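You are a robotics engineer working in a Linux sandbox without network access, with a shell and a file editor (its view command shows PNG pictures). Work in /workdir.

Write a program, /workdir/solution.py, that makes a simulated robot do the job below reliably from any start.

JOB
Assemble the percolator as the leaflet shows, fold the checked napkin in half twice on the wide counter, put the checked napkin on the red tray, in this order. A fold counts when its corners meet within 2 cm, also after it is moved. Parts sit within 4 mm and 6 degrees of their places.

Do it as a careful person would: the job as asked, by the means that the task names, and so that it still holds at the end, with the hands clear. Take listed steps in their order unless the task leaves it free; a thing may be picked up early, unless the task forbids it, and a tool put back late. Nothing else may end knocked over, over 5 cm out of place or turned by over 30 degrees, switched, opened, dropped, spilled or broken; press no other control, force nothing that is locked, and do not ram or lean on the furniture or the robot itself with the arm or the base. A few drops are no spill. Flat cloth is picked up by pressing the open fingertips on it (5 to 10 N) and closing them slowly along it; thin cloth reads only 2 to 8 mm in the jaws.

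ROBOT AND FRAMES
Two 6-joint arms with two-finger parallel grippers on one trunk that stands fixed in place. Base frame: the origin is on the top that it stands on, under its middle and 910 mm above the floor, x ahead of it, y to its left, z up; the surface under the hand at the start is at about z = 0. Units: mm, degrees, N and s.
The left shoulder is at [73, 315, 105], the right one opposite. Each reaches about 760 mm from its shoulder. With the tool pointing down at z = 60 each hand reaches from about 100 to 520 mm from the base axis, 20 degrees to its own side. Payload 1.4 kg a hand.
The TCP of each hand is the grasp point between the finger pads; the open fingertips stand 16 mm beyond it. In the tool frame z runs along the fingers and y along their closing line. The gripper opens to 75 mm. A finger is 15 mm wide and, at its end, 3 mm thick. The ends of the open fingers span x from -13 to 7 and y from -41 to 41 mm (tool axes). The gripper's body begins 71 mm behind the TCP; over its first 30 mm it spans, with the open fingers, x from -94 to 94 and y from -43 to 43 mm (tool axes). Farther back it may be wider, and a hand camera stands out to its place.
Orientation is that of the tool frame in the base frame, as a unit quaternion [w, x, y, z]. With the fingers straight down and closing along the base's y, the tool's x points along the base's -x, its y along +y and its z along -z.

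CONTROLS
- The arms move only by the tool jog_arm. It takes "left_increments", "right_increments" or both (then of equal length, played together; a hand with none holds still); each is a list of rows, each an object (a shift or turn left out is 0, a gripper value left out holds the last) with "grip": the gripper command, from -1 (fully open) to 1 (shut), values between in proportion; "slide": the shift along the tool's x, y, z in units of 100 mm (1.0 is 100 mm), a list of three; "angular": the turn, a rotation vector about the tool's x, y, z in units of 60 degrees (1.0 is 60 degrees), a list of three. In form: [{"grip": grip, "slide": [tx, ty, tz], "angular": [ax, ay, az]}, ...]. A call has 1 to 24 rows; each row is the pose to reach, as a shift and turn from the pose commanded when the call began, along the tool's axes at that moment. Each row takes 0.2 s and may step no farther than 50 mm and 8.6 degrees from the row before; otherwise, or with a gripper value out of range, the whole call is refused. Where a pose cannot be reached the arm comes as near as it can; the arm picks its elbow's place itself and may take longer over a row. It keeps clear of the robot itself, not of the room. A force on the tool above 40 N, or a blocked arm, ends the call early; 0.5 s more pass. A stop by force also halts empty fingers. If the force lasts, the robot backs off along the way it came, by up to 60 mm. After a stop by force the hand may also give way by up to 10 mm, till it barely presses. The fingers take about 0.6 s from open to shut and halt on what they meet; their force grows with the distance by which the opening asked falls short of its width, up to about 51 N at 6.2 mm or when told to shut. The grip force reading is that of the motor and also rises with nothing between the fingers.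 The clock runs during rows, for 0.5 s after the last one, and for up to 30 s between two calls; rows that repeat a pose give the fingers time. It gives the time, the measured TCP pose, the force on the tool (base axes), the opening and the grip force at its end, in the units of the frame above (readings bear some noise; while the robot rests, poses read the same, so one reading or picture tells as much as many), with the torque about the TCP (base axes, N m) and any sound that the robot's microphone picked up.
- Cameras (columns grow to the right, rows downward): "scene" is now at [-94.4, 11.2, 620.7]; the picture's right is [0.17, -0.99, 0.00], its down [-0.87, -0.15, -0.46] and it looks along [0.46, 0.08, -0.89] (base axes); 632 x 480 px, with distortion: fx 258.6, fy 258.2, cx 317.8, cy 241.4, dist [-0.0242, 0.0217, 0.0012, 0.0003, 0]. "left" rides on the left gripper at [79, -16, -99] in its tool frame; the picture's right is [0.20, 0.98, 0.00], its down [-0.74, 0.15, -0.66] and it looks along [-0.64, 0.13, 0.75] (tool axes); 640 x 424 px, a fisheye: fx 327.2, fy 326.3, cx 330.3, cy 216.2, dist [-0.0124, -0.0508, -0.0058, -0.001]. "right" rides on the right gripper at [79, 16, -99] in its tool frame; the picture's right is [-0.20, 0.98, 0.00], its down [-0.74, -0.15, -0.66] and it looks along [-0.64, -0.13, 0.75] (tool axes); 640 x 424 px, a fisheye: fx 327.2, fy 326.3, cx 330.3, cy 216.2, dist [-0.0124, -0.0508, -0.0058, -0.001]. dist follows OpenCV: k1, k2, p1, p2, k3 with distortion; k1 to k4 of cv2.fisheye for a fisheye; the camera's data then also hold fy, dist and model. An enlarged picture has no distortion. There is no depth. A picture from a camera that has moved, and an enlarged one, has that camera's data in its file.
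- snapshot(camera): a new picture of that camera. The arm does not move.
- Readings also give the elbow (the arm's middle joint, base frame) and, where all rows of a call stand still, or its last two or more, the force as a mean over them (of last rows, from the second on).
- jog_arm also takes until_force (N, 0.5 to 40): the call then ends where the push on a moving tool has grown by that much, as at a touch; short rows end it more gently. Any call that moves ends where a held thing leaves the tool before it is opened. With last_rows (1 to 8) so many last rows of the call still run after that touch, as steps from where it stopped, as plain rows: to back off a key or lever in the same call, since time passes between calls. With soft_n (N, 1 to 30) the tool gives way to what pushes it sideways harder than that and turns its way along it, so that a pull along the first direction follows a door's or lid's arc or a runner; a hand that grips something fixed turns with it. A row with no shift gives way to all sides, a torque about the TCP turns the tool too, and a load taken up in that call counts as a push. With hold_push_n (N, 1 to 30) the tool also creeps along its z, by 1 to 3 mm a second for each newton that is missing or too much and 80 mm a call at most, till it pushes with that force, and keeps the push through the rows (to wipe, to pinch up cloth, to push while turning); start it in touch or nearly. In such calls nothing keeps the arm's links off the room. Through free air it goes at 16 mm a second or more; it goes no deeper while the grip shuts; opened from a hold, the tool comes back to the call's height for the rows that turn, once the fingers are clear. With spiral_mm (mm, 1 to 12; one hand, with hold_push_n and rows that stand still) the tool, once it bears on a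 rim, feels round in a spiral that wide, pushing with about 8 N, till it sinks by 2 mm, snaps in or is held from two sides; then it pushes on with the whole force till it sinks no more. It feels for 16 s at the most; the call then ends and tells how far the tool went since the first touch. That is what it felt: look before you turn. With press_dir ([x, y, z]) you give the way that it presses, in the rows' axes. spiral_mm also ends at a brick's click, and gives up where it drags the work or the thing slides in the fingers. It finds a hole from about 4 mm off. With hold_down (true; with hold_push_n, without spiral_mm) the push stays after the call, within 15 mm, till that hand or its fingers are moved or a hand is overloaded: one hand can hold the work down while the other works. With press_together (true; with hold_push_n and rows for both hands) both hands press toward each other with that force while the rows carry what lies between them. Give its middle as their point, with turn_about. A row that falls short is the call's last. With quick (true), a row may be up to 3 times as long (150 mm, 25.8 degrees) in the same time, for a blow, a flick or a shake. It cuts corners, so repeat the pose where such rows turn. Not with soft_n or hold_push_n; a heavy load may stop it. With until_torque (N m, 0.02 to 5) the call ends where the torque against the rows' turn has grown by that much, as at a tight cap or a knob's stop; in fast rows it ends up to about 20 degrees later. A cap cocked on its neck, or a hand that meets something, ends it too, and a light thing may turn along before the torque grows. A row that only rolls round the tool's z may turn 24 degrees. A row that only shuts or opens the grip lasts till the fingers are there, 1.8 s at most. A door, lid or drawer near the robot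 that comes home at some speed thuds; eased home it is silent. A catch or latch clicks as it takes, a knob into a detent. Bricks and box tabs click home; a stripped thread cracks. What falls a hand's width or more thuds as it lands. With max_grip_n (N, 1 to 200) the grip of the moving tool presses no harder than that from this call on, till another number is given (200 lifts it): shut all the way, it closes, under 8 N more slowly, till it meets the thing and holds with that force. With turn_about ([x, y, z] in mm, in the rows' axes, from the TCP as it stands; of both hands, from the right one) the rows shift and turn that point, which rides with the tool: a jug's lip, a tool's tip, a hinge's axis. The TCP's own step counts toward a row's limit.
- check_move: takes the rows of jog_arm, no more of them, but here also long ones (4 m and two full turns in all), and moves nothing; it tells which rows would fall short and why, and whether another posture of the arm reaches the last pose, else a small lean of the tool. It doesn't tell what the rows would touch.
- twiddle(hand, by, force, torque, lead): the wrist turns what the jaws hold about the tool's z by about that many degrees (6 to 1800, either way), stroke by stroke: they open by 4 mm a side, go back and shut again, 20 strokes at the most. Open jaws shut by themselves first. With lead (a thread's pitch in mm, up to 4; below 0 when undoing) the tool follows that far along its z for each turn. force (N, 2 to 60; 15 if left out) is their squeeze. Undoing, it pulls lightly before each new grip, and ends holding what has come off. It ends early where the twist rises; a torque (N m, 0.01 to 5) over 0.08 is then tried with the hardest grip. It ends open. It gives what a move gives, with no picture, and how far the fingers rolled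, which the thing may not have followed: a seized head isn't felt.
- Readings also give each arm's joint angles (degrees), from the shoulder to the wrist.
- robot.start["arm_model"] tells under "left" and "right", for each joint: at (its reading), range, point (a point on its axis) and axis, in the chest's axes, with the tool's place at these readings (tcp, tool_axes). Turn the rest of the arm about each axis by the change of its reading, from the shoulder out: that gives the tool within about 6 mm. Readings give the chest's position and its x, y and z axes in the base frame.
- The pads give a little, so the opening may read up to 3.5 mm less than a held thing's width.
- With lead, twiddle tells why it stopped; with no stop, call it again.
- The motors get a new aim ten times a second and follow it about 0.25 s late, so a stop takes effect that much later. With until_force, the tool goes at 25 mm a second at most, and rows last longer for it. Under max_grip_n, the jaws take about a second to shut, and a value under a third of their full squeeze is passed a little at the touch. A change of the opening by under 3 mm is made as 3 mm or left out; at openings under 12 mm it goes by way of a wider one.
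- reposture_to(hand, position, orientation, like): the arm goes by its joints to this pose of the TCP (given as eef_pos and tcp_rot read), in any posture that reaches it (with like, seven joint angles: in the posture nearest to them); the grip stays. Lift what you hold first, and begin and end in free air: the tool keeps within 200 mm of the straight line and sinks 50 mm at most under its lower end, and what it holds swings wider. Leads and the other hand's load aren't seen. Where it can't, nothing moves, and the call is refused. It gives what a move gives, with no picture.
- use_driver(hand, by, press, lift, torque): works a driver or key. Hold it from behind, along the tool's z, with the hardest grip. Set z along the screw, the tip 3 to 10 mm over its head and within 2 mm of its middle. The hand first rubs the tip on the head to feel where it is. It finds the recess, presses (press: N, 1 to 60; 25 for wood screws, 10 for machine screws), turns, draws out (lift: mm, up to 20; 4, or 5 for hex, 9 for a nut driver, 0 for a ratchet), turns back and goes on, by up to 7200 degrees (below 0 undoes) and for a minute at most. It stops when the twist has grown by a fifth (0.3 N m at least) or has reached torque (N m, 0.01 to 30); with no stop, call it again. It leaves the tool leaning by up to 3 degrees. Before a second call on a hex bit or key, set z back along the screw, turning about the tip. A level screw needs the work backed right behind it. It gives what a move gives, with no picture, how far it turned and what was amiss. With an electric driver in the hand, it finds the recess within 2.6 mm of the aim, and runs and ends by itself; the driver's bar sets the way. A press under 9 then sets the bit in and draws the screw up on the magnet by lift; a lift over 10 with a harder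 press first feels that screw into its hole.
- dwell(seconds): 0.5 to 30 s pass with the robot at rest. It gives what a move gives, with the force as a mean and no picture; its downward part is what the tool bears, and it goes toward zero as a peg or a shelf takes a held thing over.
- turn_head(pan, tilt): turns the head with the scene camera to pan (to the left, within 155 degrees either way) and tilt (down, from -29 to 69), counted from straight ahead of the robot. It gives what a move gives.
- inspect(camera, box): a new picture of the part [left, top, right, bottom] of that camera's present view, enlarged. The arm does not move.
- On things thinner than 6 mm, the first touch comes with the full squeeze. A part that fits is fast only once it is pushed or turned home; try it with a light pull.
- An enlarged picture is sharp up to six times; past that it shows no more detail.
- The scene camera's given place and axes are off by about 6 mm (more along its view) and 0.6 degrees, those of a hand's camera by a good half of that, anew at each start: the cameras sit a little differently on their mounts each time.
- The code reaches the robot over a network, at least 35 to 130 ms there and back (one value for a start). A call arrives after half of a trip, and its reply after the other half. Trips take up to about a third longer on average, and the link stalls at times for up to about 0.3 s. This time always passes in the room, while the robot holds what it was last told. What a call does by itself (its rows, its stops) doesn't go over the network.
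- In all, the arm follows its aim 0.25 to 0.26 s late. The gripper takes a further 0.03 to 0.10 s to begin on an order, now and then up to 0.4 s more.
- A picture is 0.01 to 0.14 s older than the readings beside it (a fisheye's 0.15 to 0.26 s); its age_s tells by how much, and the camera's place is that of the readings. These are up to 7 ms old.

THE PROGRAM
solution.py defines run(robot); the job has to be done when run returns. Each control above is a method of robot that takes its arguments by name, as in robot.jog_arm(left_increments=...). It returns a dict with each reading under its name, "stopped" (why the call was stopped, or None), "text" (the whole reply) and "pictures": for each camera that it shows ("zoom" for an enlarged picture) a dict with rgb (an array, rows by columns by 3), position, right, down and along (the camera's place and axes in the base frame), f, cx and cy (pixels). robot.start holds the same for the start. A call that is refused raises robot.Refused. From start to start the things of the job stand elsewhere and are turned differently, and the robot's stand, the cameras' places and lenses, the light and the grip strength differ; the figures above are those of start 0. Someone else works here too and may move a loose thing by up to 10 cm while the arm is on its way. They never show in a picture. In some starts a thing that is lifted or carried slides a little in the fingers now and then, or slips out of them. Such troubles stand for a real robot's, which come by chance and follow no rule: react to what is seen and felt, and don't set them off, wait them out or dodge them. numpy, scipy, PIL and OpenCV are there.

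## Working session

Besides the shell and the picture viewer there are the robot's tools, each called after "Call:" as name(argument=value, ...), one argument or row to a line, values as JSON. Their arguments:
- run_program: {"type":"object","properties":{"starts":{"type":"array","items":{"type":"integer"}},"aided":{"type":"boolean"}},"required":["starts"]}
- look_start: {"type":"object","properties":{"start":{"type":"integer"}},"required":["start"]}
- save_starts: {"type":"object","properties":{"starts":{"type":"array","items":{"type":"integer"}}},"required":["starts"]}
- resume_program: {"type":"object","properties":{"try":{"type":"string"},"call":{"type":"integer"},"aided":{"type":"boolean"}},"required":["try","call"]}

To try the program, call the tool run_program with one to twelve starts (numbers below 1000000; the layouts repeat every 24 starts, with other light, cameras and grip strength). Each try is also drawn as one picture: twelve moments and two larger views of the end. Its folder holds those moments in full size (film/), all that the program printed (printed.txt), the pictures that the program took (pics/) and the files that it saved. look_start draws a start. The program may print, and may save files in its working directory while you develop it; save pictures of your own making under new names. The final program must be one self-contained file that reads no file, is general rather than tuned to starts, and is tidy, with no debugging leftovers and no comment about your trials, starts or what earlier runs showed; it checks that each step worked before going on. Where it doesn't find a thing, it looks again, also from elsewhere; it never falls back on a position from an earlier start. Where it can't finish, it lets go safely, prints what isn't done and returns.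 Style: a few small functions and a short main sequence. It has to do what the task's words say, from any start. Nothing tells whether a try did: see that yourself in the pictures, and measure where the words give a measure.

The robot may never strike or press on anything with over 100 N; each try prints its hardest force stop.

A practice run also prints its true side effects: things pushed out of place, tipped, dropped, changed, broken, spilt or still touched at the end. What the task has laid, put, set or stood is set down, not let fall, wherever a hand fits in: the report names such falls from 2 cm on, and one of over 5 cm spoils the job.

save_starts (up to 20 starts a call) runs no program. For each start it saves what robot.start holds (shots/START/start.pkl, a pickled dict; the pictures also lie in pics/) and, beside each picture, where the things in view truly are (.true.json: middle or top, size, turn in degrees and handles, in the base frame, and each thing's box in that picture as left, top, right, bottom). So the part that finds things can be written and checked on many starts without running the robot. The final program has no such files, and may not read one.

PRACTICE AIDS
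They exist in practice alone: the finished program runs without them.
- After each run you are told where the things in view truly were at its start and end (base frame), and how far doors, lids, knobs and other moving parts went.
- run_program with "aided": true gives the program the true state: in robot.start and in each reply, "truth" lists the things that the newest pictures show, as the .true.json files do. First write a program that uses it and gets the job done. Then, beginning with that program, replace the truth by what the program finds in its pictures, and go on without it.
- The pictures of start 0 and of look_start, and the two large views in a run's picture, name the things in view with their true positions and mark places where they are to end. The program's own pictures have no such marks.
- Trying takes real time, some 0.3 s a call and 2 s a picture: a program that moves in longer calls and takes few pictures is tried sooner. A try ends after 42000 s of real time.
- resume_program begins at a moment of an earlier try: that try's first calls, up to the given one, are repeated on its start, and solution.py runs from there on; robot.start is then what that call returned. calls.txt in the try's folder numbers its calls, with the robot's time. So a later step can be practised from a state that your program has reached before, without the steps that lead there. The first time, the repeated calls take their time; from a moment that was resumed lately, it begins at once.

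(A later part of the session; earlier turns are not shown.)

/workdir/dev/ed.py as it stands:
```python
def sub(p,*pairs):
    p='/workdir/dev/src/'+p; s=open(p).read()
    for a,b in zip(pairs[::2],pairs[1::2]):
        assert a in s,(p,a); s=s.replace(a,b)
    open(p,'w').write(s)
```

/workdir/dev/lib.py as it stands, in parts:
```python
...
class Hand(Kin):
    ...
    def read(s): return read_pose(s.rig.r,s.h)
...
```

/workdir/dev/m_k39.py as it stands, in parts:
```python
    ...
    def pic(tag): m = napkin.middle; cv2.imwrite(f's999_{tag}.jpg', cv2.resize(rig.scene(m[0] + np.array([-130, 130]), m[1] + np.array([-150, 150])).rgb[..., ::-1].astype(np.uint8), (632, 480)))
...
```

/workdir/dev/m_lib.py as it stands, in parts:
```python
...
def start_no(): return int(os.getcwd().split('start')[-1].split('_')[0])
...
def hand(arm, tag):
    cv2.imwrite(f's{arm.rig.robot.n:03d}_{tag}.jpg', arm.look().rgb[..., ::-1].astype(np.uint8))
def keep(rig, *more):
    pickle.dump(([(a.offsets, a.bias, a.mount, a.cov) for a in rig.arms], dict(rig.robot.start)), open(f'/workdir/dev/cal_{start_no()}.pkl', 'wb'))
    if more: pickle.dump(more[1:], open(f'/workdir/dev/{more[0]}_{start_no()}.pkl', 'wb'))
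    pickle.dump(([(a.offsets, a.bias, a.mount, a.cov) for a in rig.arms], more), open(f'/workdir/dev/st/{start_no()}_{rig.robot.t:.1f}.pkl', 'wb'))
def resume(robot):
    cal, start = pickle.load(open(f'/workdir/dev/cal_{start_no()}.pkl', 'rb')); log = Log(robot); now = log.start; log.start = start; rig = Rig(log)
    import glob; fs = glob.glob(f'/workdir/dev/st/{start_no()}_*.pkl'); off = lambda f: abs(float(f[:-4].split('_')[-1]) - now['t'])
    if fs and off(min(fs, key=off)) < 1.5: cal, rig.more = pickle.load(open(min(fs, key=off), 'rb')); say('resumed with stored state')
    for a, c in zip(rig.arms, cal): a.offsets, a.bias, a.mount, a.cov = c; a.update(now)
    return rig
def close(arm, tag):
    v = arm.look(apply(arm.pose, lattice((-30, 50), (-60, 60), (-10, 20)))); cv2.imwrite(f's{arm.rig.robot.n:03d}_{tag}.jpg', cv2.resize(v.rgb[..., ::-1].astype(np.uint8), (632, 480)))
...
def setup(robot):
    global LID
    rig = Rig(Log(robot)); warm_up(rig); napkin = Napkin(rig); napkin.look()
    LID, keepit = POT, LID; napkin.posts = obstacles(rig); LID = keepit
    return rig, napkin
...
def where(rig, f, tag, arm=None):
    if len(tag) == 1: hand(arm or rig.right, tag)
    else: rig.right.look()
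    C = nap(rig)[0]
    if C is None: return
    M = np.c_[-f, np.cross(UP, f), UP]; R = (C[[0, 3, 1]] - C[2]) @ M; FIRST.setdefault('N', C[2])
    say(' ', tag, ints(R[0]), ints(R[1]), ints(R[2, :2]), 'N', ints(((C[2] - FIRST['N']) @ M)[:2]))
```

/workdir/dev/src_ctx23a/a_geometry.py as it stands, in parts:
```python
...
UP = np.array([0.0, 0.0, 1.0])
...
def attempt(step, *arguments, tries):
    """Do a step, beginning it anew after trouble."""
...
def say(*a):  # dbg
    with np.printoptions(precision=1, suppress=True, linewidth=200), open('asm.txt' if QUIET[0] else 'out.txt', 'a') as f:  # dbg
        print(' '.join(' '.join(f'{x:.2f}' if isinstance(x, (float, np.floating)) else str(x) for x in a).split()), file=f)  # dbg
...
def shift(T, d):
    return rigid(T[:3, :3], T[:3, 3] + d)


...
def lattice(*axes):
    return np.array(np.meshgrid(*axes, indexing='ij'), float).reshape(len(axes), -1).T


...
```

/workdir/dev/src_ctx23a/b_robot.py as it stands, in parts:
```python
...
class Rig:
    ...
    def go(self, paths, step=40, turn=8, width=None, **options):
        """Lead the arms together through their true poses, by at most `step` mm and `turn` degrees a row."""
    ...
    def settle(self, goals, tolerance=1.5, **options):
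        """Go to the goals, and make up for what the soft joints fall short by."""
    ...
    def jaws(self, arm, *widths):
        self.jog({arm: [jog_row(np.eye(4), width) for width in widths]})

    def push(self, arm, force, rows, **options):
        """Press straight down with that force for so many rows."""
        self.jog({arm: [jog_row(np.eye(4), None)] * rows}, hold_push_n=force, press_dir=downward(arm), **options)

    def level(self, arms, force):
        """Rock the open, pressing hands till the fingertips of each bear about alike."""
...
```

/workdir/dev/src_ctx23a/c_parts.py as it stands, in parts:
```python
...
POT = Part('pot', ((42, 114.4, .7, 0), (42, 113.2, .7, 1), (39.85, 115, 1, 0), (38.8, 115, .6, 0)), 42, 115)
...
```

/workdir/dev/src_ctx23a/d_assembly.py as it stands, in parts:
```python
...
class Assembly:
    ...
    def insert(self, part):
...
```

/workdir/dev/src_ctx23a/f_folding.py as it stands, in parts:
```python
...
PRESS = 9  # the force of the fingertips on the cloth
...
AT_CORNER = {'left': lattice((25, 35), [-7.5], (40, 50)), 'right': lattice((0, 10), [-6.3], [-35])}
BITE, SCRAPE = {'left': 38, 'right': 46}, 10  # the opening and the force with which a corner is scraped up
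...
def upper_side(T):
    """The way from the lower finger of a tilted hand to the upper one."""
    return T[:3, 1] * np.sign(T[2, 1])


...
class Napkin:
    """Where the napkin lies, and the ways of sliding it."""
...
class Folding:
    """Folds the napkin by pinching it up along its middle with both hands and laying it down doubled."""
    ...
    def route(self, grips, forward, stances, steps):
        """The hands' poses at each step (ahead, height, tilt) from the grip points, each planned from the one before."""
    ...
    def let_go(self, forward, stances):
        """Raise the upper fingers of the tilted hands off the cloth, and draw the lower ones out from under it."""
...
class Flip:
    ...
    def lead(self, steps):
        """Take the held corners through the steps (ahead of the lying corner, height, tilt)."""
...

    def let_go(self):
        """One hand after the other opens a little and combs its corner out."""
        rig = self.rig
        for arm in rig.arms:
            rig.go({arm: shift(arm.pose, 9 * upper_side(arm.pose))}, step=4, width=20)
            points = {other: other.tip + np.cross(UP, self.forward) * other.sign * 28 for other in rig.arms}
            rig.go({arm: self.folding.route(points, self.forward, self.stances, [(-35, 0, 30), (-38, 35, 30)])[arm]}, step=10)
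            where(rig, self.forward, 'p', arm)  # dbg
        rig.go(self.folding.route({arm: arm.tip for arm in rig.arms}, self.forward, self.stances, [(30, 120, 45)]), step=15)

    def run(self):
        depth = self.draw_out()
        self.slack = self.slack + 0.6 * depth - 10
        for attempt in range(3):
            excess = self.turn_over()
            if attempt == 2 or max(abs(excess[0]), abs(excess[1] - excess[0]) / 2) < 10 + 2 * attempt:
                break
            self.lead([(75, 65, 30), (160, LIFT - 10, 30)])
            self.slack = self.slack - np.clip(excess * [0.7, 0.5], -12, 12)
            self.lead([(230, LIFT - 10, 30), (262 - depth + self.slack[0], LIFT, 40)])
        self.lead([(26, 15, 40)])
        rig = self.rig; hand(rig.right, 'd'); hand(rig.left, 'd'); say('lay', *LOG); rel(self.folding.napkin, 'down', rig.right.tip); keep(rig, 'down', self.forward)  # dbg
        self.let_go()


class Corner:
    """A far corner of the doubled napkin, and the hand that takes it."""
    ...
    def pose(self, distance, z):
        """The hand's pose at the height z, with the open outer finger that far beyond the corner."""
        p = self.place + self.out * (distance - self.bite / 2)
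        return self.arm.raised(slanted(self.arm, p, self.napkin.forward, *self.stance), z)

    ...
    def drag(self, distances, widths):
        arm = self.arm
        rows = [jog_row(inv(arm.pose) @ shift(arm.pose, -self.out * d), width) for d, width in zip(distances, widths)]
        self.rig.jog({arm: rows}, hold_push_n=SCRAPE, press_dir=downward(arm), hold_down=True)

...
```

```bash
cd /workdir && python3 - <<'E'
import sys; sys.path.insert(0,'dev')
from ed import sub
s=open('dev/src/f_folding.py').read()
a=s.index('    def let_go(self):\n        """One hand after'); b=s.index('    def run(self):\n        depth')
new='''    def let_go(self):
        """Open the hands a little over the lying half, so that they do not drag it, and draw them off outward."""
        rig, left = self.rig, np.cross(UP, self.forward)
        self.span += 5
        self.lead([(26, 38, 40)])
        rig.go({arm: shift(arm.pose, 5 * upper_side(arm.pose)) for arm in rig.arms}, step=2, width=44)
        hand(rig.left, 'p'); where(rig, self.forward, 'p')  # dbg
        points = {arm: arm.tip + left * arm.sign * 28 for arm in rig.arms}
        rig.go(self.folding.route(points, self.forward, self.stances, [(-30, 0, 35), (-30, 35, 35), (0, 120, 45)]), step=10)

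'''
open('dev/src/f_folding.py','w').write(s[:a]+new+s[b:])
open('dev/m_k40.py','w').write('''

def pinch_corner(self):
    rig, arm = self.rig, self.arm
    if arm is rig.right: return SCR(self)
    V = start_no() % 3
    rig.settle({arm: self.pose(4, 8)}, step=10)
    rig.push(arm, PRESS, 6, hold_down=True)
    start = arm.tip; arm.log = []
    self.log = [round((start - self.place) @ self.out + self.bite / 2), round((start - self.place) @ np.cross(UP, self.out))]; note = lambda: self.log.append((round(10 * self.slope), round((start - arm.tip) @ self.out)))
    if V < 2: rig.level([arm], PRESS)
    else: self.drag((3, 6, 9), [None] * 3); self.drag((3, 6, 9), [None] * 3)
    note(); close(arm, 'A')
    n = int((self.bite - 13) / 4)
    self.drag(np.arange(1, n + 1) * (0, 0, 1.)[V], self.bite - np.arange(1, n + 1) * 4)
    note(); close(arm, 'B')
    rig.jaws(arm, 0, 0)
SCR = Corner.scrape; Corner.scrape = pinch_corner

def run(robot):
    global LID
    V = start_no() % 3
    AT_CORNER['left'] = lattice((25, 35), [(-2.5, -2.5, -4.5)[V]], (40, 50)); BITE['left'] = (38, 30, 38)[V]
    if robot.start['t'] > 1: rig = resume(robot); napkin = Napkin(rig)
    else: rig, napkin = setup(robot)
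    LID = POT
    rig.on_cloth = True; F = Folding(napkin)
    try:
        attempt(F.fold, 1, tries=3); attempt(F.fold, 2, tries=3); pic(napkin, 'z')
        keep(rig)
    except Trouble as t: say('FAILED', t)
''')
E
python3 dev/build.py dev/m_k40.py
```

```text
1817 lines
```

Call:
run_program(
  starts=[192,193,194,195,196,197,198,199,200,201,202,203],
  aided=true,
)

```text
start 192: the program ran to its end; ended at 721 s after 572 calls; force stops 0; side effects: gingham napkin is still touched; picture: runs/164_start192/film.png
truly, at the start (base frame, mm): percolator middle [365.0, 108.0, 58.0], turned 176.0 degrees; pump stem middle [224.0, 380.0, 56.0], turned 122.0 degrees; coil spring middle [305.0, 354.0, 12.0], turned 122.0 degrees; coffee strainer middle [285.0, 269.0, 22.0], turned 122.0 degrees; spreader disc middle [397.0, 338.0, 10.0], turned 122.0 degrees; percolator lid middle [326.0, 440.0, 24.0], turned 122.0 degrees; checked napkin middle [422.0, -206.0, 0.0], its own corners [[238.0, -36.0, 1.0], [255.0, -379.0, 1.0], [597.0, -368.0, 1.0], [579.0, -26.0, 1.0]], 100% lying open; wide counter top [400.0, 70.0, 0.0], turned -90.0 degrees; red tray top [307.0, 360.0, 4.0], turned 122.0 degrees; red tray middle [307.0, 360.0, 6.0], turned 122.0 degrees; microwave door middle [481.0, -493.0, 144.0], turned to 0.0 degrees (shut 0.0, open 100.0); microwave time dial middle [236.0, -468.0, 149.0], turned to 0.0 degrees (shut 0.0, open 330.0); microwave stop button middle [258.0, -477.0, 47.0], slid to -0.0 (shut 0.0, open 2.0); microwave start button middle [214.0, -477.0, 47.0], slid to -0.0 (shut 0.0, open 2.0); orange t-shirt middle [195.0, 794.0, 2.0], its own corners (two of the hem, then the upper outer ends) [[362.0, 1025.0, 2.0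], [29.0, 1025.0, 2.0], [-57.0, 679.0, 3.0], [447.0, 679.0, 3.0]], the middle of its top edge [195.0, 591.0, 2.0], 100% lying open; microwave turntable middle [472.0, -663.0, 49.0], turned to 0.0 degrees (shut 0.0, open 90.0)
truly, at the end (base frame, mm): percolator middle [365.0, 108.0, 58.0], turned 176.0 degrees; pump stem middle [224.0, 380.0, 56.0], turned 122.0 degrees; coffee strainer middle [285.0, 269.0, 22.0], turned 122.0 degrees; percolator lid middle [326.0, 440.0, 24.0], turned 122.0 degrees; checked napkin middle [323.0, -138.0, 5.0], its own corners [[416.0, -215.0, 24.0], [159.0, -205.0, 1.0], [162.0, -203.0, 2.0], [419.0, -200.0, 1.0]], 44% lying open; wide counter top [400.0, 70.0, 0.0], turned -90.0 degrees; microwave stop button middle [258.0, -477.0, 47.0], slid to -0.0 (shut 0.0, open 2.0); microwave door middle [481.0, -493.0, 144.0], turned to 0.0 degrees (shut 0.0, open 100.0); microwave start button middle [214.0, -477.0, 47.0], slid to -0.0 (shut 0.0, open 2.0); microwave time dial middle [236.0, -468.0, 149.0], turned to 0.0 degrees (shut 0.0, open 330.0); percolator leaflet middle [697.0, 156.0, 133.0], turned -90.0 degrees
truly, parts that move: microwave door turns from 0 (shut) to 100 (open) degrees: 0 at the start, 0 to 0 on the way, 0 at the end; microwave time dial turns from 0 (shut) to 330 (open) degrees: 0 at the start, 0 to 0 on the way, 0 at the end; microwave stop button slides from 0 (shut) to 2 (open) mm: -0 at the start, -0 to -0 on the way, -0 at the end; microwave start button slides from 0 (shut) to 2 (open) mm: -0 at the start, -0 to -0 on the way, -0 at the end; microwave turntable turns from 0 (shut) to 90 (open) degrees: 0 at the start, 0 to 0 on the way, 0 at the end; toaster cancel button slides from 0 (shut) to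 2 (open) mm: -0 at the start, -0 to -0 on the way, -0 at the end; toaster browning dial turns from 0 (shut) to 250 (open) degrees: 100 at the start, 100 to 100 on the way, 100 at the end; back bar stool seat turns from -90 (shut) to 90 (open) degrees: 0 at the start, 0 to 0 on the way, 0 at the end
Trying again: the napkin is not where it was seen
Trying again: the napkin is not where it was seen

start 193: the program ran to its end; ended at 316 s after 249 calls; force stops 0; side effects: none; picture: runs/164_start193/film.png
truly, at the start (base frame, mm): percolator middle [271.0, 50.0, 58.0], turned -2.0 degrees; pump stem middle [380.0, 369.0, 56.0], turned 3.0 degrees; coil spring middle [319.0, 310.0, 12.0], turned 3.0 degrees; coffee strainer middle [254.0, 368.0, 22.0], turned 3.0 degrees; spreader disc middle [261.0, 237.0, 10.0], turned 3.0 degrees; percolator lid middle [385.0, 251.0, 24.0], turned 3.0 degrees; checked napkin middle [390.0, -229.0, 0.0], its own corners [[187.0, -82.0, 1.0], [245.0, -421.0, 1.0], [583.0, -370.0, 1.0], [525.0, -31.0, 1.0]], 100% lying open; wide counter top [400.0, 20.0, 0.0], turned -90.0 degrees; red tray top [324.0, 306.0, 4.0], turned 3.0 degrees; red tray middle [324.0, 306.0, 6.0], turned 3.0 degrees; microwave door middle [481.0, -543.0, 144.0], turned to 0.0 degrees (shut 0.0, open 100.0); microwave time dial middle [236.0, -518.0, 149.0], turned to 0.0 degrees (shut 0.0, open 330.0); microwave stop button middle [258.0, -527.0, 47.0], slid to -0.0 (shut 0.0, open 2.0); microwave start button middle [214.0, -527.0, 47.0], slid to -0.0 (shut 0.0, open 2.0); percolator leaflet middle [699.0, 154.0, 133.0], turned -96.0 degrees; splint basket middle [630.0, 630.0, 43.0], turned -180.0 degrees
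truly, at the end (base frame, mm): percolator middle [271.0, 50.0, 58.0], turned -2.0 degrees; pump stem middle [380.0, 369.0, 56.0], turned 3.0 degrees; coil spring middle [319.0, 310.0, 12.0], turned 3.0 degrees; coffee strainer middle [254.0, 368.0, 22.0], turned 3.0 degrees; spreader disc middle [261.0, 237.0, 10.0], turned 3.0 degrees; percolator lid middle [385.0, 251.0, 24.0], turned 3.0 degrees; checked napkin middle [320.0, -247.0, 4.0], its own corners [[223.0, -291.0, 10.0], [229.0, -308.0, 1.0], [223.0, -302.0, 2.0], [224.0, -294.0, 11.0]], 27% lying open; wide counter top [400.0, 20.0, 0.0], turned -90.0 degrees; red tray top [324.0, 306.0, 4.0], turned 3.0 degrees; microwave time dial middle [236.0, -518.0, 149.0], turned to 0.0 degrees (shut 0.0, open 330.0); microwave door middle [481.0, -543.0, 144.0], turned to 0.0 degrees (shut 0.0, open 100.0); red tray middle [324.0, 306.0, 6.0], turned 3.0 degrees; microwave stop button middle [258.0, -527.0, 47.0], slid to -0.0 (shut 0.0, open 2.0); microwave start button middle [214.0, -527.0, 47.0], slid to -0.0 (shut 0.0, open 2.0)
truly, parts that move: microwave door turns from 0 (shut) to 100 (open) degrees: 0 at the start, 0 to 0 on the way, 0 at the end; microwave time dial turns from 0 (shut) to 330 (open) degrees: 0 at the start, 0 to 0 on the way, 0 at the end; microwave stop button slides from 0 (shut) to 2 (open) mm: -0 at the start, -0 to -0 on the way, -0 at the end; microwave start button slides from 0 (shut) to 2 (open) mm: -0 at the start, -0 to -0 on the way, -0 at the end; microwave turntable turns from 0 (shut) to 90 (open) degrees: 0 at the start, 0 to 0 on the way, 0 at the end; toaster cancel button slides from 0 (shut) to 2 (open) mm: -0 at the start, -0 to -0 on the way, -0 at the end; toaster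 browning dial turns from 0 (shut) to 250 (open) degrees: 100 at the start, 100 to 100 on the way, 100 at the end; back bar stool seat turns from -90 (shut) to 90 (open) degrees: 0 at the start, 0 to 0 on the way, 0 at the end

start 194: the program ran to its end; ended at 320 s after 248 calls; force stops 0; side effects: none; picture: runs/164_start194/film.png
truly, at the start (base frame, mm): percolator middle [431.0, 58.0, 58.0], turned 157.0 degrees; pump stem middle [255.0, 235.0, 56.0], turned 179.0 degrees; coil spring middle [320.0, 289.0, 12.0], turned 179.0 degrees; coffee strainer middle [381.0, 226.0, 22.0], turned 179.0 degrees; spreader disc middle [383.0, 358.0, 10.0], turned 179.0 degrees; percolator lid middle [259.0, 353.0, 24.0], turned 179.0 degrees; checked napkin middle [412.0, -269.0, 0.0], its own corners [[240.0, -87.0, 1.0], [234.0, -430.0, 1.0], [575.0, -442.0, 1.0], [582.0, -100.0, 1.0]], 100% lying open; wide counter top [400.0, 20.0, 0.0], turned -90.0 degrees; red tray top [316.0, 294.0, 4.0], turned 179.0 degrees; red tray middle [316.0, 294.0, 6.0], turned 179.0 degrees; microwave door middle [481.0, -543.0, 144.0], turned to 0.0 degrees (shut 0.0, open 100.0); microwave time dial middle [236.0, -518.0, 149.0], turned to 0.0 degrees (shut 0.0, open 330.0); microwave stop button middle [258.0, -527.0, 47.0], slid to -0.0 (shut 0.0, open 2.0); microwave start button middle [214.0, -527.0, 47.0], slid to -0.0 (shut 0.0, open 2.0); percolator leaflet middle [741.0, 104.0, 133.0], turned -89.0 degrees; splint basket middle [630.0, 630.0, 43.0], turned -180.0 degrees
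truly, at the end (base frame, mm): percolator middle [431.0, 58.0, 58.0], turned 157.0 degrees; pump stem middle [255.0, 235.0, 56.0], turned 179.0 degrees; coil spring middle [320.0, 289.0, 12.0], turned 179.0 degrees; coffee strainer middle [381.0, 226.0, 22.0], turned 179.0 degrees; spreader disc middle [383.0, 358.0, 10.0], turned 179.0 degrees; percolator lid middle [259.0, 353.0, 24.0], turned 179.0 degrees; checked napkin middle [343.0, -209.0, 6.0], its own corners [[267.0, -296.0, 2.0], [271.0, -302.0, 1.0], [280.0, -301.0, 2.0], [336.0, -201.0, 2.0]], 26% lying open; wide counter top [400.0, 20.0, 0.0], turned -90.0 degrees; red tray top [316.0, 294.0, 4.0], turned 179.0 degrees; microwave time dial middle [236.0, -518.0, 149.0], turned to 0.0 degrees (shut 0.0, open 330.0); microwave door middle [481.0, -543.0, 144.0], turned to 0.0 degrees (shut 0.0, open 100.0); red tray middle [316.0, 294.0, 6.0], turned 179.0 degrees; microwave stop button middle [258.0, -527.0, 47.0], slid to -0.0 (shut 0.0, open 2.0); microwave start button middle [214.0, -527.0, 47.0], slid to -0.0 (shut 0.0, open 2.0); glass dish middle [425.0, -728.0, 296.0], turned 180.0 degrees
truly, parts that move: microwave door turns from 0 (shut) to 100 (open) degrees: 0 at the start, 0 to 0 on the way, 0 at the end; microwave time dial turns from 0 (shut) to 330 (open) degrees: 0 at the start, 0 to 0 on the way, 0 at the end; microwave stop button slides from 0 (shut) to 2 (open) mm: -0 at the start, -0 to -0 on the way, -0 at the end; microwave start button slides from 0 (shut) to 2 (open) mm: -0 at the start, -0 to -0 on the way, -0 at the end; microwave turntable turns from 0 (shut) to 90 (open) degrees: 0 at the start, 0 to 0 on the way, 0 at the end; toaster cancel button slides from 0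 (shut) to 2 (open) mm: -0 at the start, -0 to -0 on the way, -0 at the end; toaster lever slides from 0 (shut) to 76 (open) mm: -0 at the start, -0 to -0 on the way, -0 at the end; toaster browning dial turns from 0 (shut) to 250 (open) degrees: 100 at the start, 100 to 100 on the way, 100 at the end

start 195: the program ran to its end; ended at 568 s after 468 calls; force stops 0; side effects: gingham napkin is still touched; picture: runs/164_start195/film.png
truly, at the start (base frame, mm): percolator middle [441.0, 120.0, 58.0], turned -131.0 degrees; pump stem middle [281.0, 349.0, 56.0], turned -178.0 degrees; coil spring middle [343.0, 408.0, 12.0], turned -178.0 degrees; coffee strainer middle [407.0, 349.0, 22.0], turned -178.0 degrees; spreader disc middle [402.0, 480.0, 10.0], turned -178.0 degrees; percolator lid middle [278.0, 467.0, 24.0], turned -178.0 degrees; checked napkin middle [392.0, -166.0, 0.0], its own corners [[164.0, -63.0, 1.0], [288.0, -384.0, 1.0], [609.0, -266.0, 1.0], [486.0, 54.0, 1.0]], 100% lying open; wide counter top [400.0, 70.0, 0.0], turned -90.0 degrees; red tray top [339.0, 412.0, 4.0], turned -178.0 degrees; red tray middle [339.0, 412.0, 6.0], turned -178.0 degrees; microwave door middle [481.0, -493.0, 144.0], turned to 0.0 degrees (shut 0.0, open 100.0); microwave time dial middle [236.0, -468.0, 149.0], turned to 0.0 degrees (shut 0.0, open 330.0); microwave stop button middle [258.0, -477.0, 47.0], slid to -0.0 (shut 0.0, open 2.0); microwave start button middle [214.0, -477.0, 47.0], slid to -0.0 (shut 0.0, open 2.0); orange t-shirt middle [195.0, 794.0, 2.0], its own corners (two of the hem, then the upper outer ends) [[362.0, 1025.0, 2.0], [29.0, 1025.0, 2.0], [-57.0, 679.0, 3.0], [447.0, 679.0, 3.0]], the middle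 of its top edge [195.0, 591.0, 2.0], 100% lying open; microwave turntable middle [472.0, -663.0, 49.0], turned to 0.0 degrees (shut 0.0, open 90.0)
truly, at the end (base frame, mm): percolator middle [441.0, 120.0, 58.0], turned -131.0 degrees; pump stem middle [281.0, 349.0, 56.0], turned -178.0 degrees; coffee strainer middle [407.0, 349.0, 22.0], turned -178.0 degrees; spreader disc middle [402.0, 480.0, 10.0], turned -178.0 degrees; percolator lid middle [278.0, 467.0, 24.0], turned -178.0 degrees; checked napkin middle [380.0, -118.0, 6.0], its own corners [[445.0, -199.0, 41.0], [210.0, -138.0, 1.0], [207.0, -130.0, 2.0], [443.0, -204.0, 28.0]], 44% lying open; wide counter top [400.0, 70.0, 0.0], turned -90.0 degrees; red tray top [339.0, 412.0, 4.0], turned -178.0 degrees; microwave door middle [481.0, -493.0, 144.0], turned to 0.0 degrees (shut 0.0, open 100.0); microwave time dial middle [236.0, -468.0, 149.0], turned to 0.0 degrees (shut 0.0, open 330.0); percolator leaflet middle [712.0, 255.0, 133.0], turned -98.0 degrees; back bar stool seat middle [873.0, -118.0, -181.0], turned to 0.0 degrees (shut -90.0, open 90.0)
truly, parts that move: microwave door turns from 0 (shut) to 100 (open) degrees: 0 at the start, 0 to 0 on the way, 0 at the end; microwave time dial turns from 0 (shut) to 330 (open) degrees: 0 at the start, 0 to 0 on the way, 0 at the end; microwave stop button slides from 0 (shut) to 2 (open) mm: -0 at the start, -0 to -0 on the way, -0 at the end; microwave start button slides from 0 (shut) to 2 (open) mm: -0 at the start, -0 to -0 on the way, -0 at the end; microwave turntable turns from 0 (shut) to 90 (open) degrees: 0 at the start, 0 to 0 on the way, 0 at the end; toaster cancel button slides from 0 (shut) to 2 (open) mm: -0 at the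 start, -0 to -0 on the way, -0 at the end; toaster browning dial turns from 0 (shut) to 250 (open) degrees: 100 at the start, 100 to 100 on the way, 100 at the end; back bar stool seat turns from -90 (shut) to 90 (open) degrees: 0 at the start, 0 to 0 on the way, 0 at the end
Trying again: the fingers do not catch the corner
Trying again: the napkin is not where it was seen

start 196: the program ran to its end; ended at 292 s after 212 calls; force stops 0; side effects: none; picture: runs/164_start196/film.png
truly, at the start (base frame, mm): percolator middle [410.0, 139.0, 58.0], turned -155.0 degrees; pump stem middle [406.0, 322.0, 56.0], turned -88.0 degrees; coil spring middle [348.0, 385.0, 12.0], turned -88.0 degrees; coffee strainer middle [408.0, 449.0, 22.0], turned -88.0 degrees; spreader disc middle [276.0, 445.0, 10.0], turned -88.0 degrees; percolator lid middle [288.0, 321.0, 24.0], turned -88.0 degrees; checked napkin middle [375.0, -202.0, 0.0], its own corners [[186.0, -38.0, 1.0], [214.0, -380.0, 1.0], [555.0, -359.0, 1.0], [527.0, -17.0, 1.0]], 100% lying open; wide counter top [400.0, 20.0, 0.0], turned -90.0 degrees; red tray top [344.0, 381.0, 4.0], turned -88.0 degrees; red tray middle [344.0, 381.0, 6.0], turned -88.0 degrees; microwave door middle [481.0, -543.0, 144.0], turned to 0.0 degrees (shut 0.0, open 100.0); orange t-shirt middle [195.0, 744.0, 2.0], its own corners (two of the hem, then the upper outer ends) [[362.0, 975.0, 2.0], [29.0, 975.0, 2.0], [-57.0, 629.0, 3.0], [447.0, 629.0, 3.0]], the middle of its top edge [195.0, 541.0, 2.0], 100% lying open; microwave time dial middle [236.0, -518.0, 149.0], turned to 0.0 degrees (shut 0.0, open 330.0); microwave stop button middle [258.0, -527.0, 47.0], slid to -0.0 (shut 0.0,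 open 2.0); microwave start button middle [214.0, -527.0, 47.0], slid to -0.0 (shut 0.0, open 2.0); microwave turntable middle [472.0, -713.0, 49.0], turned to 0.0 degrees (shut 0.0, open 90.0)
truly, at the end (base frame, mm): percolator middle [410.0, 139.0, 58.0], turned -155.0 degrees; pump stem middle [406.0, 322.0, 56.0], turned -88.0 degrees; coil spring middle [348.0, 385.0, 12.0], turned -88.0 degrees; coffee strainer middle [408.0, 449.0, 22.0], turned -88.0 degrees; spreader disc middle [276.0, 445.0, 10.0], turned -88.0 degrees; percolator lid middle [288.0, 321.0, 24.0], turned -88.0 degrees; checked napkin middle [330.0, -154.0, 4.0], its own corners [[245.0, -226.0, 8.0], [254.0, -235.0, 1.0], [250.0, -234.0, 2.0], [246.0, -212.0, 11.0]], 26% lying open; wide counter top [400.0, 20.0, 0.0], turned -90.0 degrees; red tray top [344.0, 381.0, 4.0], turned -88.0 degrees; microwave time dial middle [236.0, -518.0, 149.0], turned to 0.0 degrees (shut 0.0, open 330.0); microwave door middle [481.0, -543.0, 144.0], turned to 0.0 degrees (shut 0.0, open 100.0); red tray middle [344.0, 381.0, 6.0], turned -88.0 degrees; microwave stop button middle [258.0, -527.0, 47.0], slid to -0.0 (shut 0.0, open 2.0); microwave start button middle [214.0, -527.0, 47.0], slid to -0.0 (shut 0.0, open 2.0); glass dish middle [425.0, -728.0, 296.0], turned 180.0 degrees
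truly, parts that move: microwave door turns from 0 (shut) to 100 (open) degrees: 0 at the start, 0 to 0 on the way, 0 at the end; microwave time dial turns from 0 (shut) to 330 (open) degrees: 0 at the start, 0 to 0 on the way, 0 at the end; microwave stop button slides from 0 (shut) to 2 (open) mm: -0 at the start, -0 to -0 on the way, -0 at the end; microwave start button slides from 0 (shut) to 2 (open) mm: -0 at the start, -0 to -0 on the way, -0 at the end; microwave turntable turns from 0 (shut) to 90 (open) degrees: 0 at the start, 0 to 0 on the way, 0 at the end; toaster cancel button slides from 0 (shut) to 2 (open) mm: -0 at the start, -0 to -0 on the way, -0 at the end; toaster browning dial turns from 0 (shut) to 250 (open) degrees: 100 at the start, 100 to 100 on the way, 100 at the end; back bar stool seat turns from -90 (shut) to 90 (open) degrees: 0 at the start, 0 to 0 on the way, 0 at the end

start 197: the program ran to its end; ended at 376 s after 281 calls; force stops 0; side effects: none; picture: runs/164_start197/film.png
truly, at the start (base frame, mm): percolator middle [386.0, 98.0, 58.0], turned -168.0 degrees; pump stem middle [278.0, 461.0, 56.0], turned 86.0 degrees; coil spring middle [329.0, 393.0, 12.0], turned 86.0 degrees; coffee strainer middle [263.0, 336.0, 22.0], turned 86.0 degrees; spreader disc middle [394.0, 326.0, 10.0], turned 86.0 degrees; percolator lid middle [395.0, 450.0, 24.0], turned 86.0 degrees; checked napkin middle [353.0, -197.0, 0.0], its own corners [[136.0, -73.0, 1.0], [228.0, -403.0, 1.0], [560.0, -318.0, 1.0], [468.0, 12.0, 1.0]], 100% lying open; wide counter top [400.0, 70.0, 0.0], turned -90.0 degrees; red tray top [333.0, 397.0, 4.0], turned 86.0 degrees; red tray middle [333.0, 397.0, 6.0], turned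 86.0 degrees; microwave door middle [481.0, -493.0, 144.0], turned to 0.0 degrees (shut 0.0, open 100.0); microwave time dial middle [236.0, -468.0, 149.0], turned to 0.0 degrees (shut 0.0, open 330.0); microwave stop button middle [258.0, -477.0, 47.0], slid to -0.0 (shut 0.0, open 2.0); orange t-shirt middle [195.0, 794.0, 2.0], its own corners (two of the hem, then the upper outer ends) [[362.0, 1025.0, 2.0], [29.0, 1025.0, 2.0], [-57.0, 679.0, 3.0], [447.0, 679.0, 3.0]], the middle of its top edge [195.0, 591.0, 2.0], 100% lying open; microwave start button middle [214.0, -477.0, 47.0], slid to -0.0 (shut 0.0, open 2.0); microwave turntable middle [472.0, -663.0, 49.0], turned to 0.0 degrees (shut 0.0, open 90.0)
truly, at the end (base frame, mm): percolator middle [386.0, 98.0, 58.0], turned -168.0 degrees; pump stem middle [278.0, 461.0, 56.0], turned 86.0 degrees; coil spring middle [329.0, 393.0, 12.0], turned 86.0 degrees; coffee strainer middle [263.0, 336.0, 22.0], turned 86.0 degrees; spreader disc middle [394.0, 326.0, 10.0], turned 86.0 degrees; percolator lid middle [395.0, 450.0, 24.0], turned 86.0 degrees; checked napkin middle [328.0, -215.0, 4.0], its own corners [[254.0, -297.0, 2.0], [262.0, -283.0, 1.0], [259.0, -289.0, 2.0], [239.0, -283.0, 12.0]], 29% lying open; red tray top [333.0, 397.0, 4.0], turned 86.0 degrees; microwave time dial middle [236.0, -468.0, 149.0], turned to 0.0 degrees (shut 0.0, open 330.0); microwave door middle [481.0, -493.0, 144.0], turned to 0.0 degrees (shut 0.0, open 100.0); microwave stop button middle [258.0, -477.0, 47.0], slid to -0.0 (shut 0.0, open 2.0); microwave start button middle [214.0, -477.0, 47.0], slid to -0.0 (shut 0.0, open 2.0); red tray middle [333.0, 397.0, 6.0], turned 86.0 degrees; glass dish middle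 [425.0, -678.0, 296.0], turned 180.0 degrees
truly, parts that move: microwave door turns from 0 (shut) to 100 (open) degrees: 0 at the start, 0 to 0 on the way, 0 at the end; microwave time dial turns from 0 (shut) to 330 (open) degrees: 0 at the start, 0 to 0 on the way, 0 at the end; microwave stop button slides from 0 (shut) to 2 (open) mm: -0 at the start, -0 to -0 on the way, -0 at the end; microwave start button slides from 0 (shut) to 2 (open) mm: -0 at the start, -0 to -0 on the way, -0 at the end; microwave turntable turns from 0 (shut) to 90 (open) degrees: 0 at the start, 0 to 0 on the way, 0 at the end; toaster cancel button slides from 0 (shut) to 2 (open) mm: -0 at the start, -0 to -0 on the way, -0 at the end; toaster browning dial turns from 0 (shut) to 250 (open) degrees: 100 at the start, 100 to 100 on the way, 100 at the end
Trying again: the napkin is not where it was seen

start 198: the program ran to its end; ended at 130 s after 111 calls; force stops 0; side effects: none; picture: runs/164_start198/film.png
truly, at the start (base frame, mm): percolator middle [397.0, 113.0, 58.0], turned 34.0 degrees; pump stem middle [277.0, 458.0, 56.0], turned 101.0 degrees; coil spring middle [344.0, 405.0, 12.0], turned 101.0 degrees; coffee strainer middle [295.0, 333.0, 22.0], turned 101.0 degrees; spreader disc middle [425.0, 357.0, 10.0], turned 101.0 degrees; percolator lid middle [393.0, 478.0, 24.0], turned 101.0 degrees; checked napkin middle [400.0, -146.0, 0.0], its own corners [[220.0, 28.0, 1.0], [229.0, -316.0, 1.0], [571.0, -312.0, 1.0], [562.0, 31.0, 1.0]], 100% lying open; wide counter top [400.0, 70.0, 0.0], turned -90.0 degrees; red tray top [347.0, 410.0, 4.0], turned 101.0 degrees; red tray middle [347.0, 410.0, 6.0], turned 101.0 degrees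; microwave door middle [481.0, -493.0, 144.0], turned to 0.0 degrees (shut 0.0, open 100.0); microwave time dial middle [236.0, -468.0, 149.0], turned to 0.0 degrees (shut 0.0, open 330.0); microwave stop button middle [258.0, -477.0, 47.0], slid to -0.0 (shut 0.0, open 2.0); microwave start button middle [214.0, -477.0, 47.0], slid to -0.0 (shut 0.0, open 2.0); orange t-shirt middle [195.0, 794.0, 2.0], its own corners (two of the hem, then the upper outer ends) [[362.0, 1025.0, 2.0], [29.0, 1025.0, 2.0], [-57.0, 679.0, 3.0], [447.0, 679.0, 3.0]], the middle of its top edge [195.0, 591.0, 2.0], 100% lying open; microwave turntable middle [472.0, -663.0, 49.0], turned to 0.0 degrees (shut 0.0, open 90.0)
truly, at the end (base frame, mm): percolator middle [397.0, 113.0, 58.0], turned 34.0 degrees; pump stem middle [277.0, 458.0, 56.0], turned 101.0 degrees; coil spring middle [344.0, 405.0, 12.0], turned 101.0 degrees; coffee strainer middle [295.0, 333.0, 22.0], turned 101.0 degrees; spreader disc middle [425.0, 357.0, 10.0], turned 101.0 degrees; percolator lid middle [393.0, 478.0, 24.0], turned 101.0 degrees; checked napkin middle [290.0, -155.0, 2.0], its own corners [[134.0, 22.0, 1.0], [128.0, -319.0, 1.0], [444.0, -323.0, 1.0], [436.0, 17.0, 1.0]], 94% lying open; wide counter top [400.0, 70.0, 0.0], turned -90.0 degrees; red tray top [347.0, 410.0, 4.0], turned 101.0 degrees; microwave time dial middle [236.0, -468.0, 149.0], turned to 0.0 degrees (shut 0.0, open 330.0); microwave door middle [481.0, -493.0, 144.0], turned to 0.0 degrees (shut 0.0, open 100.0); microwave stop button middle [258.0, -477.0, 47.0], slid to -0.0 (shut 0.0, open 2.0); microwave start button middle [214.0, -477.0, 47.0], slid to -0.0 (shut 0.0, open 2.0); red tray middle [347.0, 410.0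, 6.0], turned 101.0 degrees; glass dish middle [425.0, -678.0, 296.0], turned 180.0 degrees; percolator leaflet middle [627.0, 272.0, 133.0], turned -90.0 degrees
truly, parts that move: microwave door turns from 0 (shut) to 100 (open) degrees: 0 at the start, 0 to 0 on the way, 0 at the end; microwave time dial turns from 0 (shut) to 330 (open) degrees: 0 at the start, 0 to 0 on the way, 0 at the end; microwave stop button slides from 0 (shut) to 2 (open) mm: -0 at the start, -0 to -0 on the way, -0 at the end; microwave start button slides from 0 (shut) to 2 (open) mm: -0 at the start, -0 to -0 on the way, -0 at the end; microwave turntable turns from 0 (shut) to 90 (open) degrees: 0 at the start, 0 to 0 on the way, 0 at the end; toaster cancel button slides from 0 (shut) to 2 (open) mm: -0 at the start, -0 to -0 on the way, -0 at the end; toaster browning dial turns from 0 (shut) to 250 (open) degrees: 100 at the start, 100 to 100 on the way, 100 at the end
Trying again: the fingers catch no cloth
Trying again: the napkin does not lie flat and square

start 199: the program ran to its end; ended at 695 s after 603 calls; force stops 0; side effects: gingham napkin is still touched; picture: runs/164_start199/film.png
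truly, at the start (base frame, mm): percolator middle [326.0, 106.0, 58.0], turned -173.0 degrees; pump stem middle [414.0, 278.0, 56.0], turned -81.0 degrees; coil spring middle [348.0, 333.0, 12.0], turned -81.0 degrees; coffee strainer middle [400.0, 404.0, 22.0], turned -81.0 degrees; spreader disc middle [270.0, 384.0, 10.0], turned -81.0 degrees; percolator lid middle [297.0, 262.0, 24.0], turned -81.0 degrees; checked napkin middle [375.0, -177.0, 0.0], its own corners [[173.0, -30.0, 1.0], [229.0, -368.0, 1.0], [568.0, -318.0, 1.0], [511.0, 20.0, 1.0]], 100% lying open; wide counter top [400.0, 70.0, 0.0], turned -90.0 degrees; red tray top [345.0, 328.0, 4.0], turned -81.0 degrees; red tray middle [345.0, 328.0, 6.0], turned -81.0 degrees; microwave door middle [481.0, -493.0, 144.0], turned to 0.0 degrees (shut 0.0, open 100.0); microwave time dial middle [236.0, -468.0, 149.0], turned to 0.0 degrees (shut 0.0, open 330.0); microwave stop button middle [258.0, -477.0, 47.0], slid to -0.0 (shut 0.0, open 2.0); percolator leaflet middle [659.0, 262.0, 133.0], turned -88.0 degrees; microwave start button middle [214.0, -477.0, 47.0], slid to -0.0 (shut 0.0, open 2.0); microwave turntable middle [472.0, -663.0, 49.0], turned to 0.0 degrees (shut 0.0, open 90.0)
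truly, at the end (base frame, mm): percolator middle [326.0, 106.0, 58.0], turned -173.0 degrees; pump stem middle [414.0, 278.0, 56.0], turned -81.0 degrees; coil spring middle [348.0, 333.0, 12.0], turned -81.0 degrees; coffee strainer middle [400.0, 404.0, 22.0], turned -81.0 degrees; spreader disc middle [270.0, 384.0, 10.0], turned -81.0 degrees; percolator lid middle [297.0, 262.0, 24.0], turned -81.0 degrees; checked napkin middle [302.0, -174.0, 4.0], its own corners [[422.0, -235.0, 14.0], [140.0, -243.0, 1.0], [131.0, -239.0, 2.0], [409.0, -263.0, 1.0]], 47% lying open; wide counter top [400.0, 70.0, 0.0], turned -90.0 degrees; red tray top [345.0, 328.0, 4.0], turned -81.0 degrees; microwave door middle [481.0, -493.0, 144.0], turned to 0.0 degrees (shut 0.0, open 100.0); percolator leaflet middle [659.0, 262.0, 133.0], turned -88.0 degrees; back bar stool seat middle [873.0, -118.0, -181.0], turned to 0.0 degrees (shut -90.0, open 90.0)
truly, parts that move: microwave door turns from 0 (shut) to 100 (open) degrees: 0 at the start, 0 to 0 on the way, 0 at the end; microwave time dial turns from 0 (shut) to 330 (open) degrees: 0 at the start, 0 to 0 on the way, 0 at the end; microwave stop button slides from 0 (shut) to 2 (open) mm: -0 at the start, -0 to -0 on the way, -0 at the end; microwave start button slides from 0 (shut) to 2 (open) mm: -0 at the start, -0 to -0 on the way, -0 at the end; microwave turntable turns from 0 (shut) to 90 (open) degrees: 0 at the start, 0 to 0 on the way, 0 at the end; toaster cancel button slides from 0 (shut) to 2 (open) mm: -0 at the start, -0 to -0 on the way, -0 at the end; toaster browning dial turns from 0 (shut) to 250 (open) degrees: 100 at the start, 100 to 100 on the way, 100 at the end; back bar stool seat turns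 from -90 (shut) to 90 (open) degrees: 0 at the start, 0 to 0 on the way, 0 at the end
Trying again: the napkin is not where it was seen
Trying again: the fingers do not catch the corner

start 200: the program ran to its end; ended at 354 s after 274 calls; force stops 0; side effects: none; picture: runs/164_start200/film.png
truly, at the start (base frame, mm): percolator middle [333.0, 38.0, 58.0], turned 175.0 degrees; pump stem middle [242.0, 242.0, 56.0], turned 173.0 degrees; coil spring middle [312.0, 290.0, 12.0], turned 173.0 degrees; coffee strainer middle [366.0, 221.0, 22.0], turned 173.0 degrees; spreader disc middle [382.0, 352.0, 10.0], turned 173.0 degrees; percolator lid middle [258.0, 359.0, 24.0], turned 173.0 degrees; checked napkin middle [330.0, -194.0, 0.0], its own corners [[121.0, -56.0, 1.0], [193.0, -391.0, 1.0], [529.0, -326.0, 1.0], [457.0, 9.0, 1.0]], 100% lying open; wide counter top [350.0, 20.0, 0.0], turned -90.0 degrees; red tray top [309.0, 294.0, 4.0], turned 173.0 degrees; red tray middle [309.0, 294.0, 6.0], turned 173.0 degrees; microwave door middle [431.0, -543.0, 144.0], turned to 0.0 degrees (shut 0.0, open 100.0); microwave stop button middle [208.0, -527.0, 47.0], slid to -0.0 (shut 0.0, open 2.0); microwave time dial middle [186.0, -518.0, 149.0], turned to 0.0 degrees (shut 0.0, open 330.0); percolator leaflet middle [671.0, 124.0, 133.0], turned -88.0 degrees; microwave start button middle [164.0, -527.0, 47.0], slid to -0.0 (shut 0.0, open 2.0); splint basket middle [580.0, 630.0, 43.0], turned -180.0 degrees
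truly, at the end (base frame, mm): percolator middle [333.0, 38.0, 58.0], turned 175.0 degrees; pump stem middle [242.0, 242.0, 56.0], turned 173.0 degrees; coil spring middle [312.0, 290.0, 12.0], turned 173.0 degrees; coffee strainer middle [366.0, 221.0, 22.0], turned 173.0 degrees; spreader disc middle [382.0, 352.0, 10.0], turned 173.0 degrees; percolator lid middle [258.0, 359.0, 24.0], turned 173.0 degrees; checked napkin middle [335.0, -245.0, 5.0], its own corners [[260.0, -320.0, 4.0], [262.0, -322.0, 1.0], [255.0, -320.0, 1.0], [250.0, -326.0, 2.0]], 27% lying open; red tray top [309.0, 294.0, 4.0], turned 173.0 degrees; microwave time dial middle [186.0, -518.0, 149.0], turned to 0.0 degrees (shut 0.0, open 330.0); microwave door middle [431.0, -543.0, 144.0], turned to 0.0 degrees (shut 0.0, open 100.0); red tray middle [309.0, 294.0, 6.0], turned 173.0 degrees; microwave stop button middle [208.0, -527.0, 47.0], slid to -0.0 (shut 0.0, open 2.0); microwave start button middle [164.0, -527.0, 47.0], slid to -0.0 (shut 0.0, open 2.0); glass dish middle [375.0, -728.0, 296.0], turned 180.0 degrees
truly, parts that move: microwave door turns from 0 (shut) to 100 (open) degrees: 0 at the start, 0 to 0 on the way, 0 at the end; microwave stop button slides from 0 (shut) to 2 (open) mm: -0 at the start, -0 to -0 on the way, -0 at the end; microwave time dial turns from 0 (shut) to 330 (open) degrees: 0 at the start, 0 to 0 on the way, 0 at the end; microwave start button slides from 0 (shut) to 2 (open) mm: -0 at the start, -0 to -0 on the way, -0 at the end; toaster cancel button slides from 0 (shut) to 2 (open) mm: -0 at the start, -0 to -0 on the way, -0 at the end; microwave turntable turns from 0 (shut) to 90 (open) degrees: 0 at the start, 0 to 0 on the way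, 0 at the end; toaster browning dial turns from 0 (shut) to 250 (open) degrees: 100 at the start, 100 to 100 on the way, 100 at the end; back bar stool seat turns from -90 (shut) to 90 (open) degrees: 0 at the start, 0 to 0 on the way, 0 at the end

start 201: the program ran to its end; ended at 546 s after 433 calls; force stops 0; side effects: gingham napkin is still touched; picture: runs/164_start201/film.png
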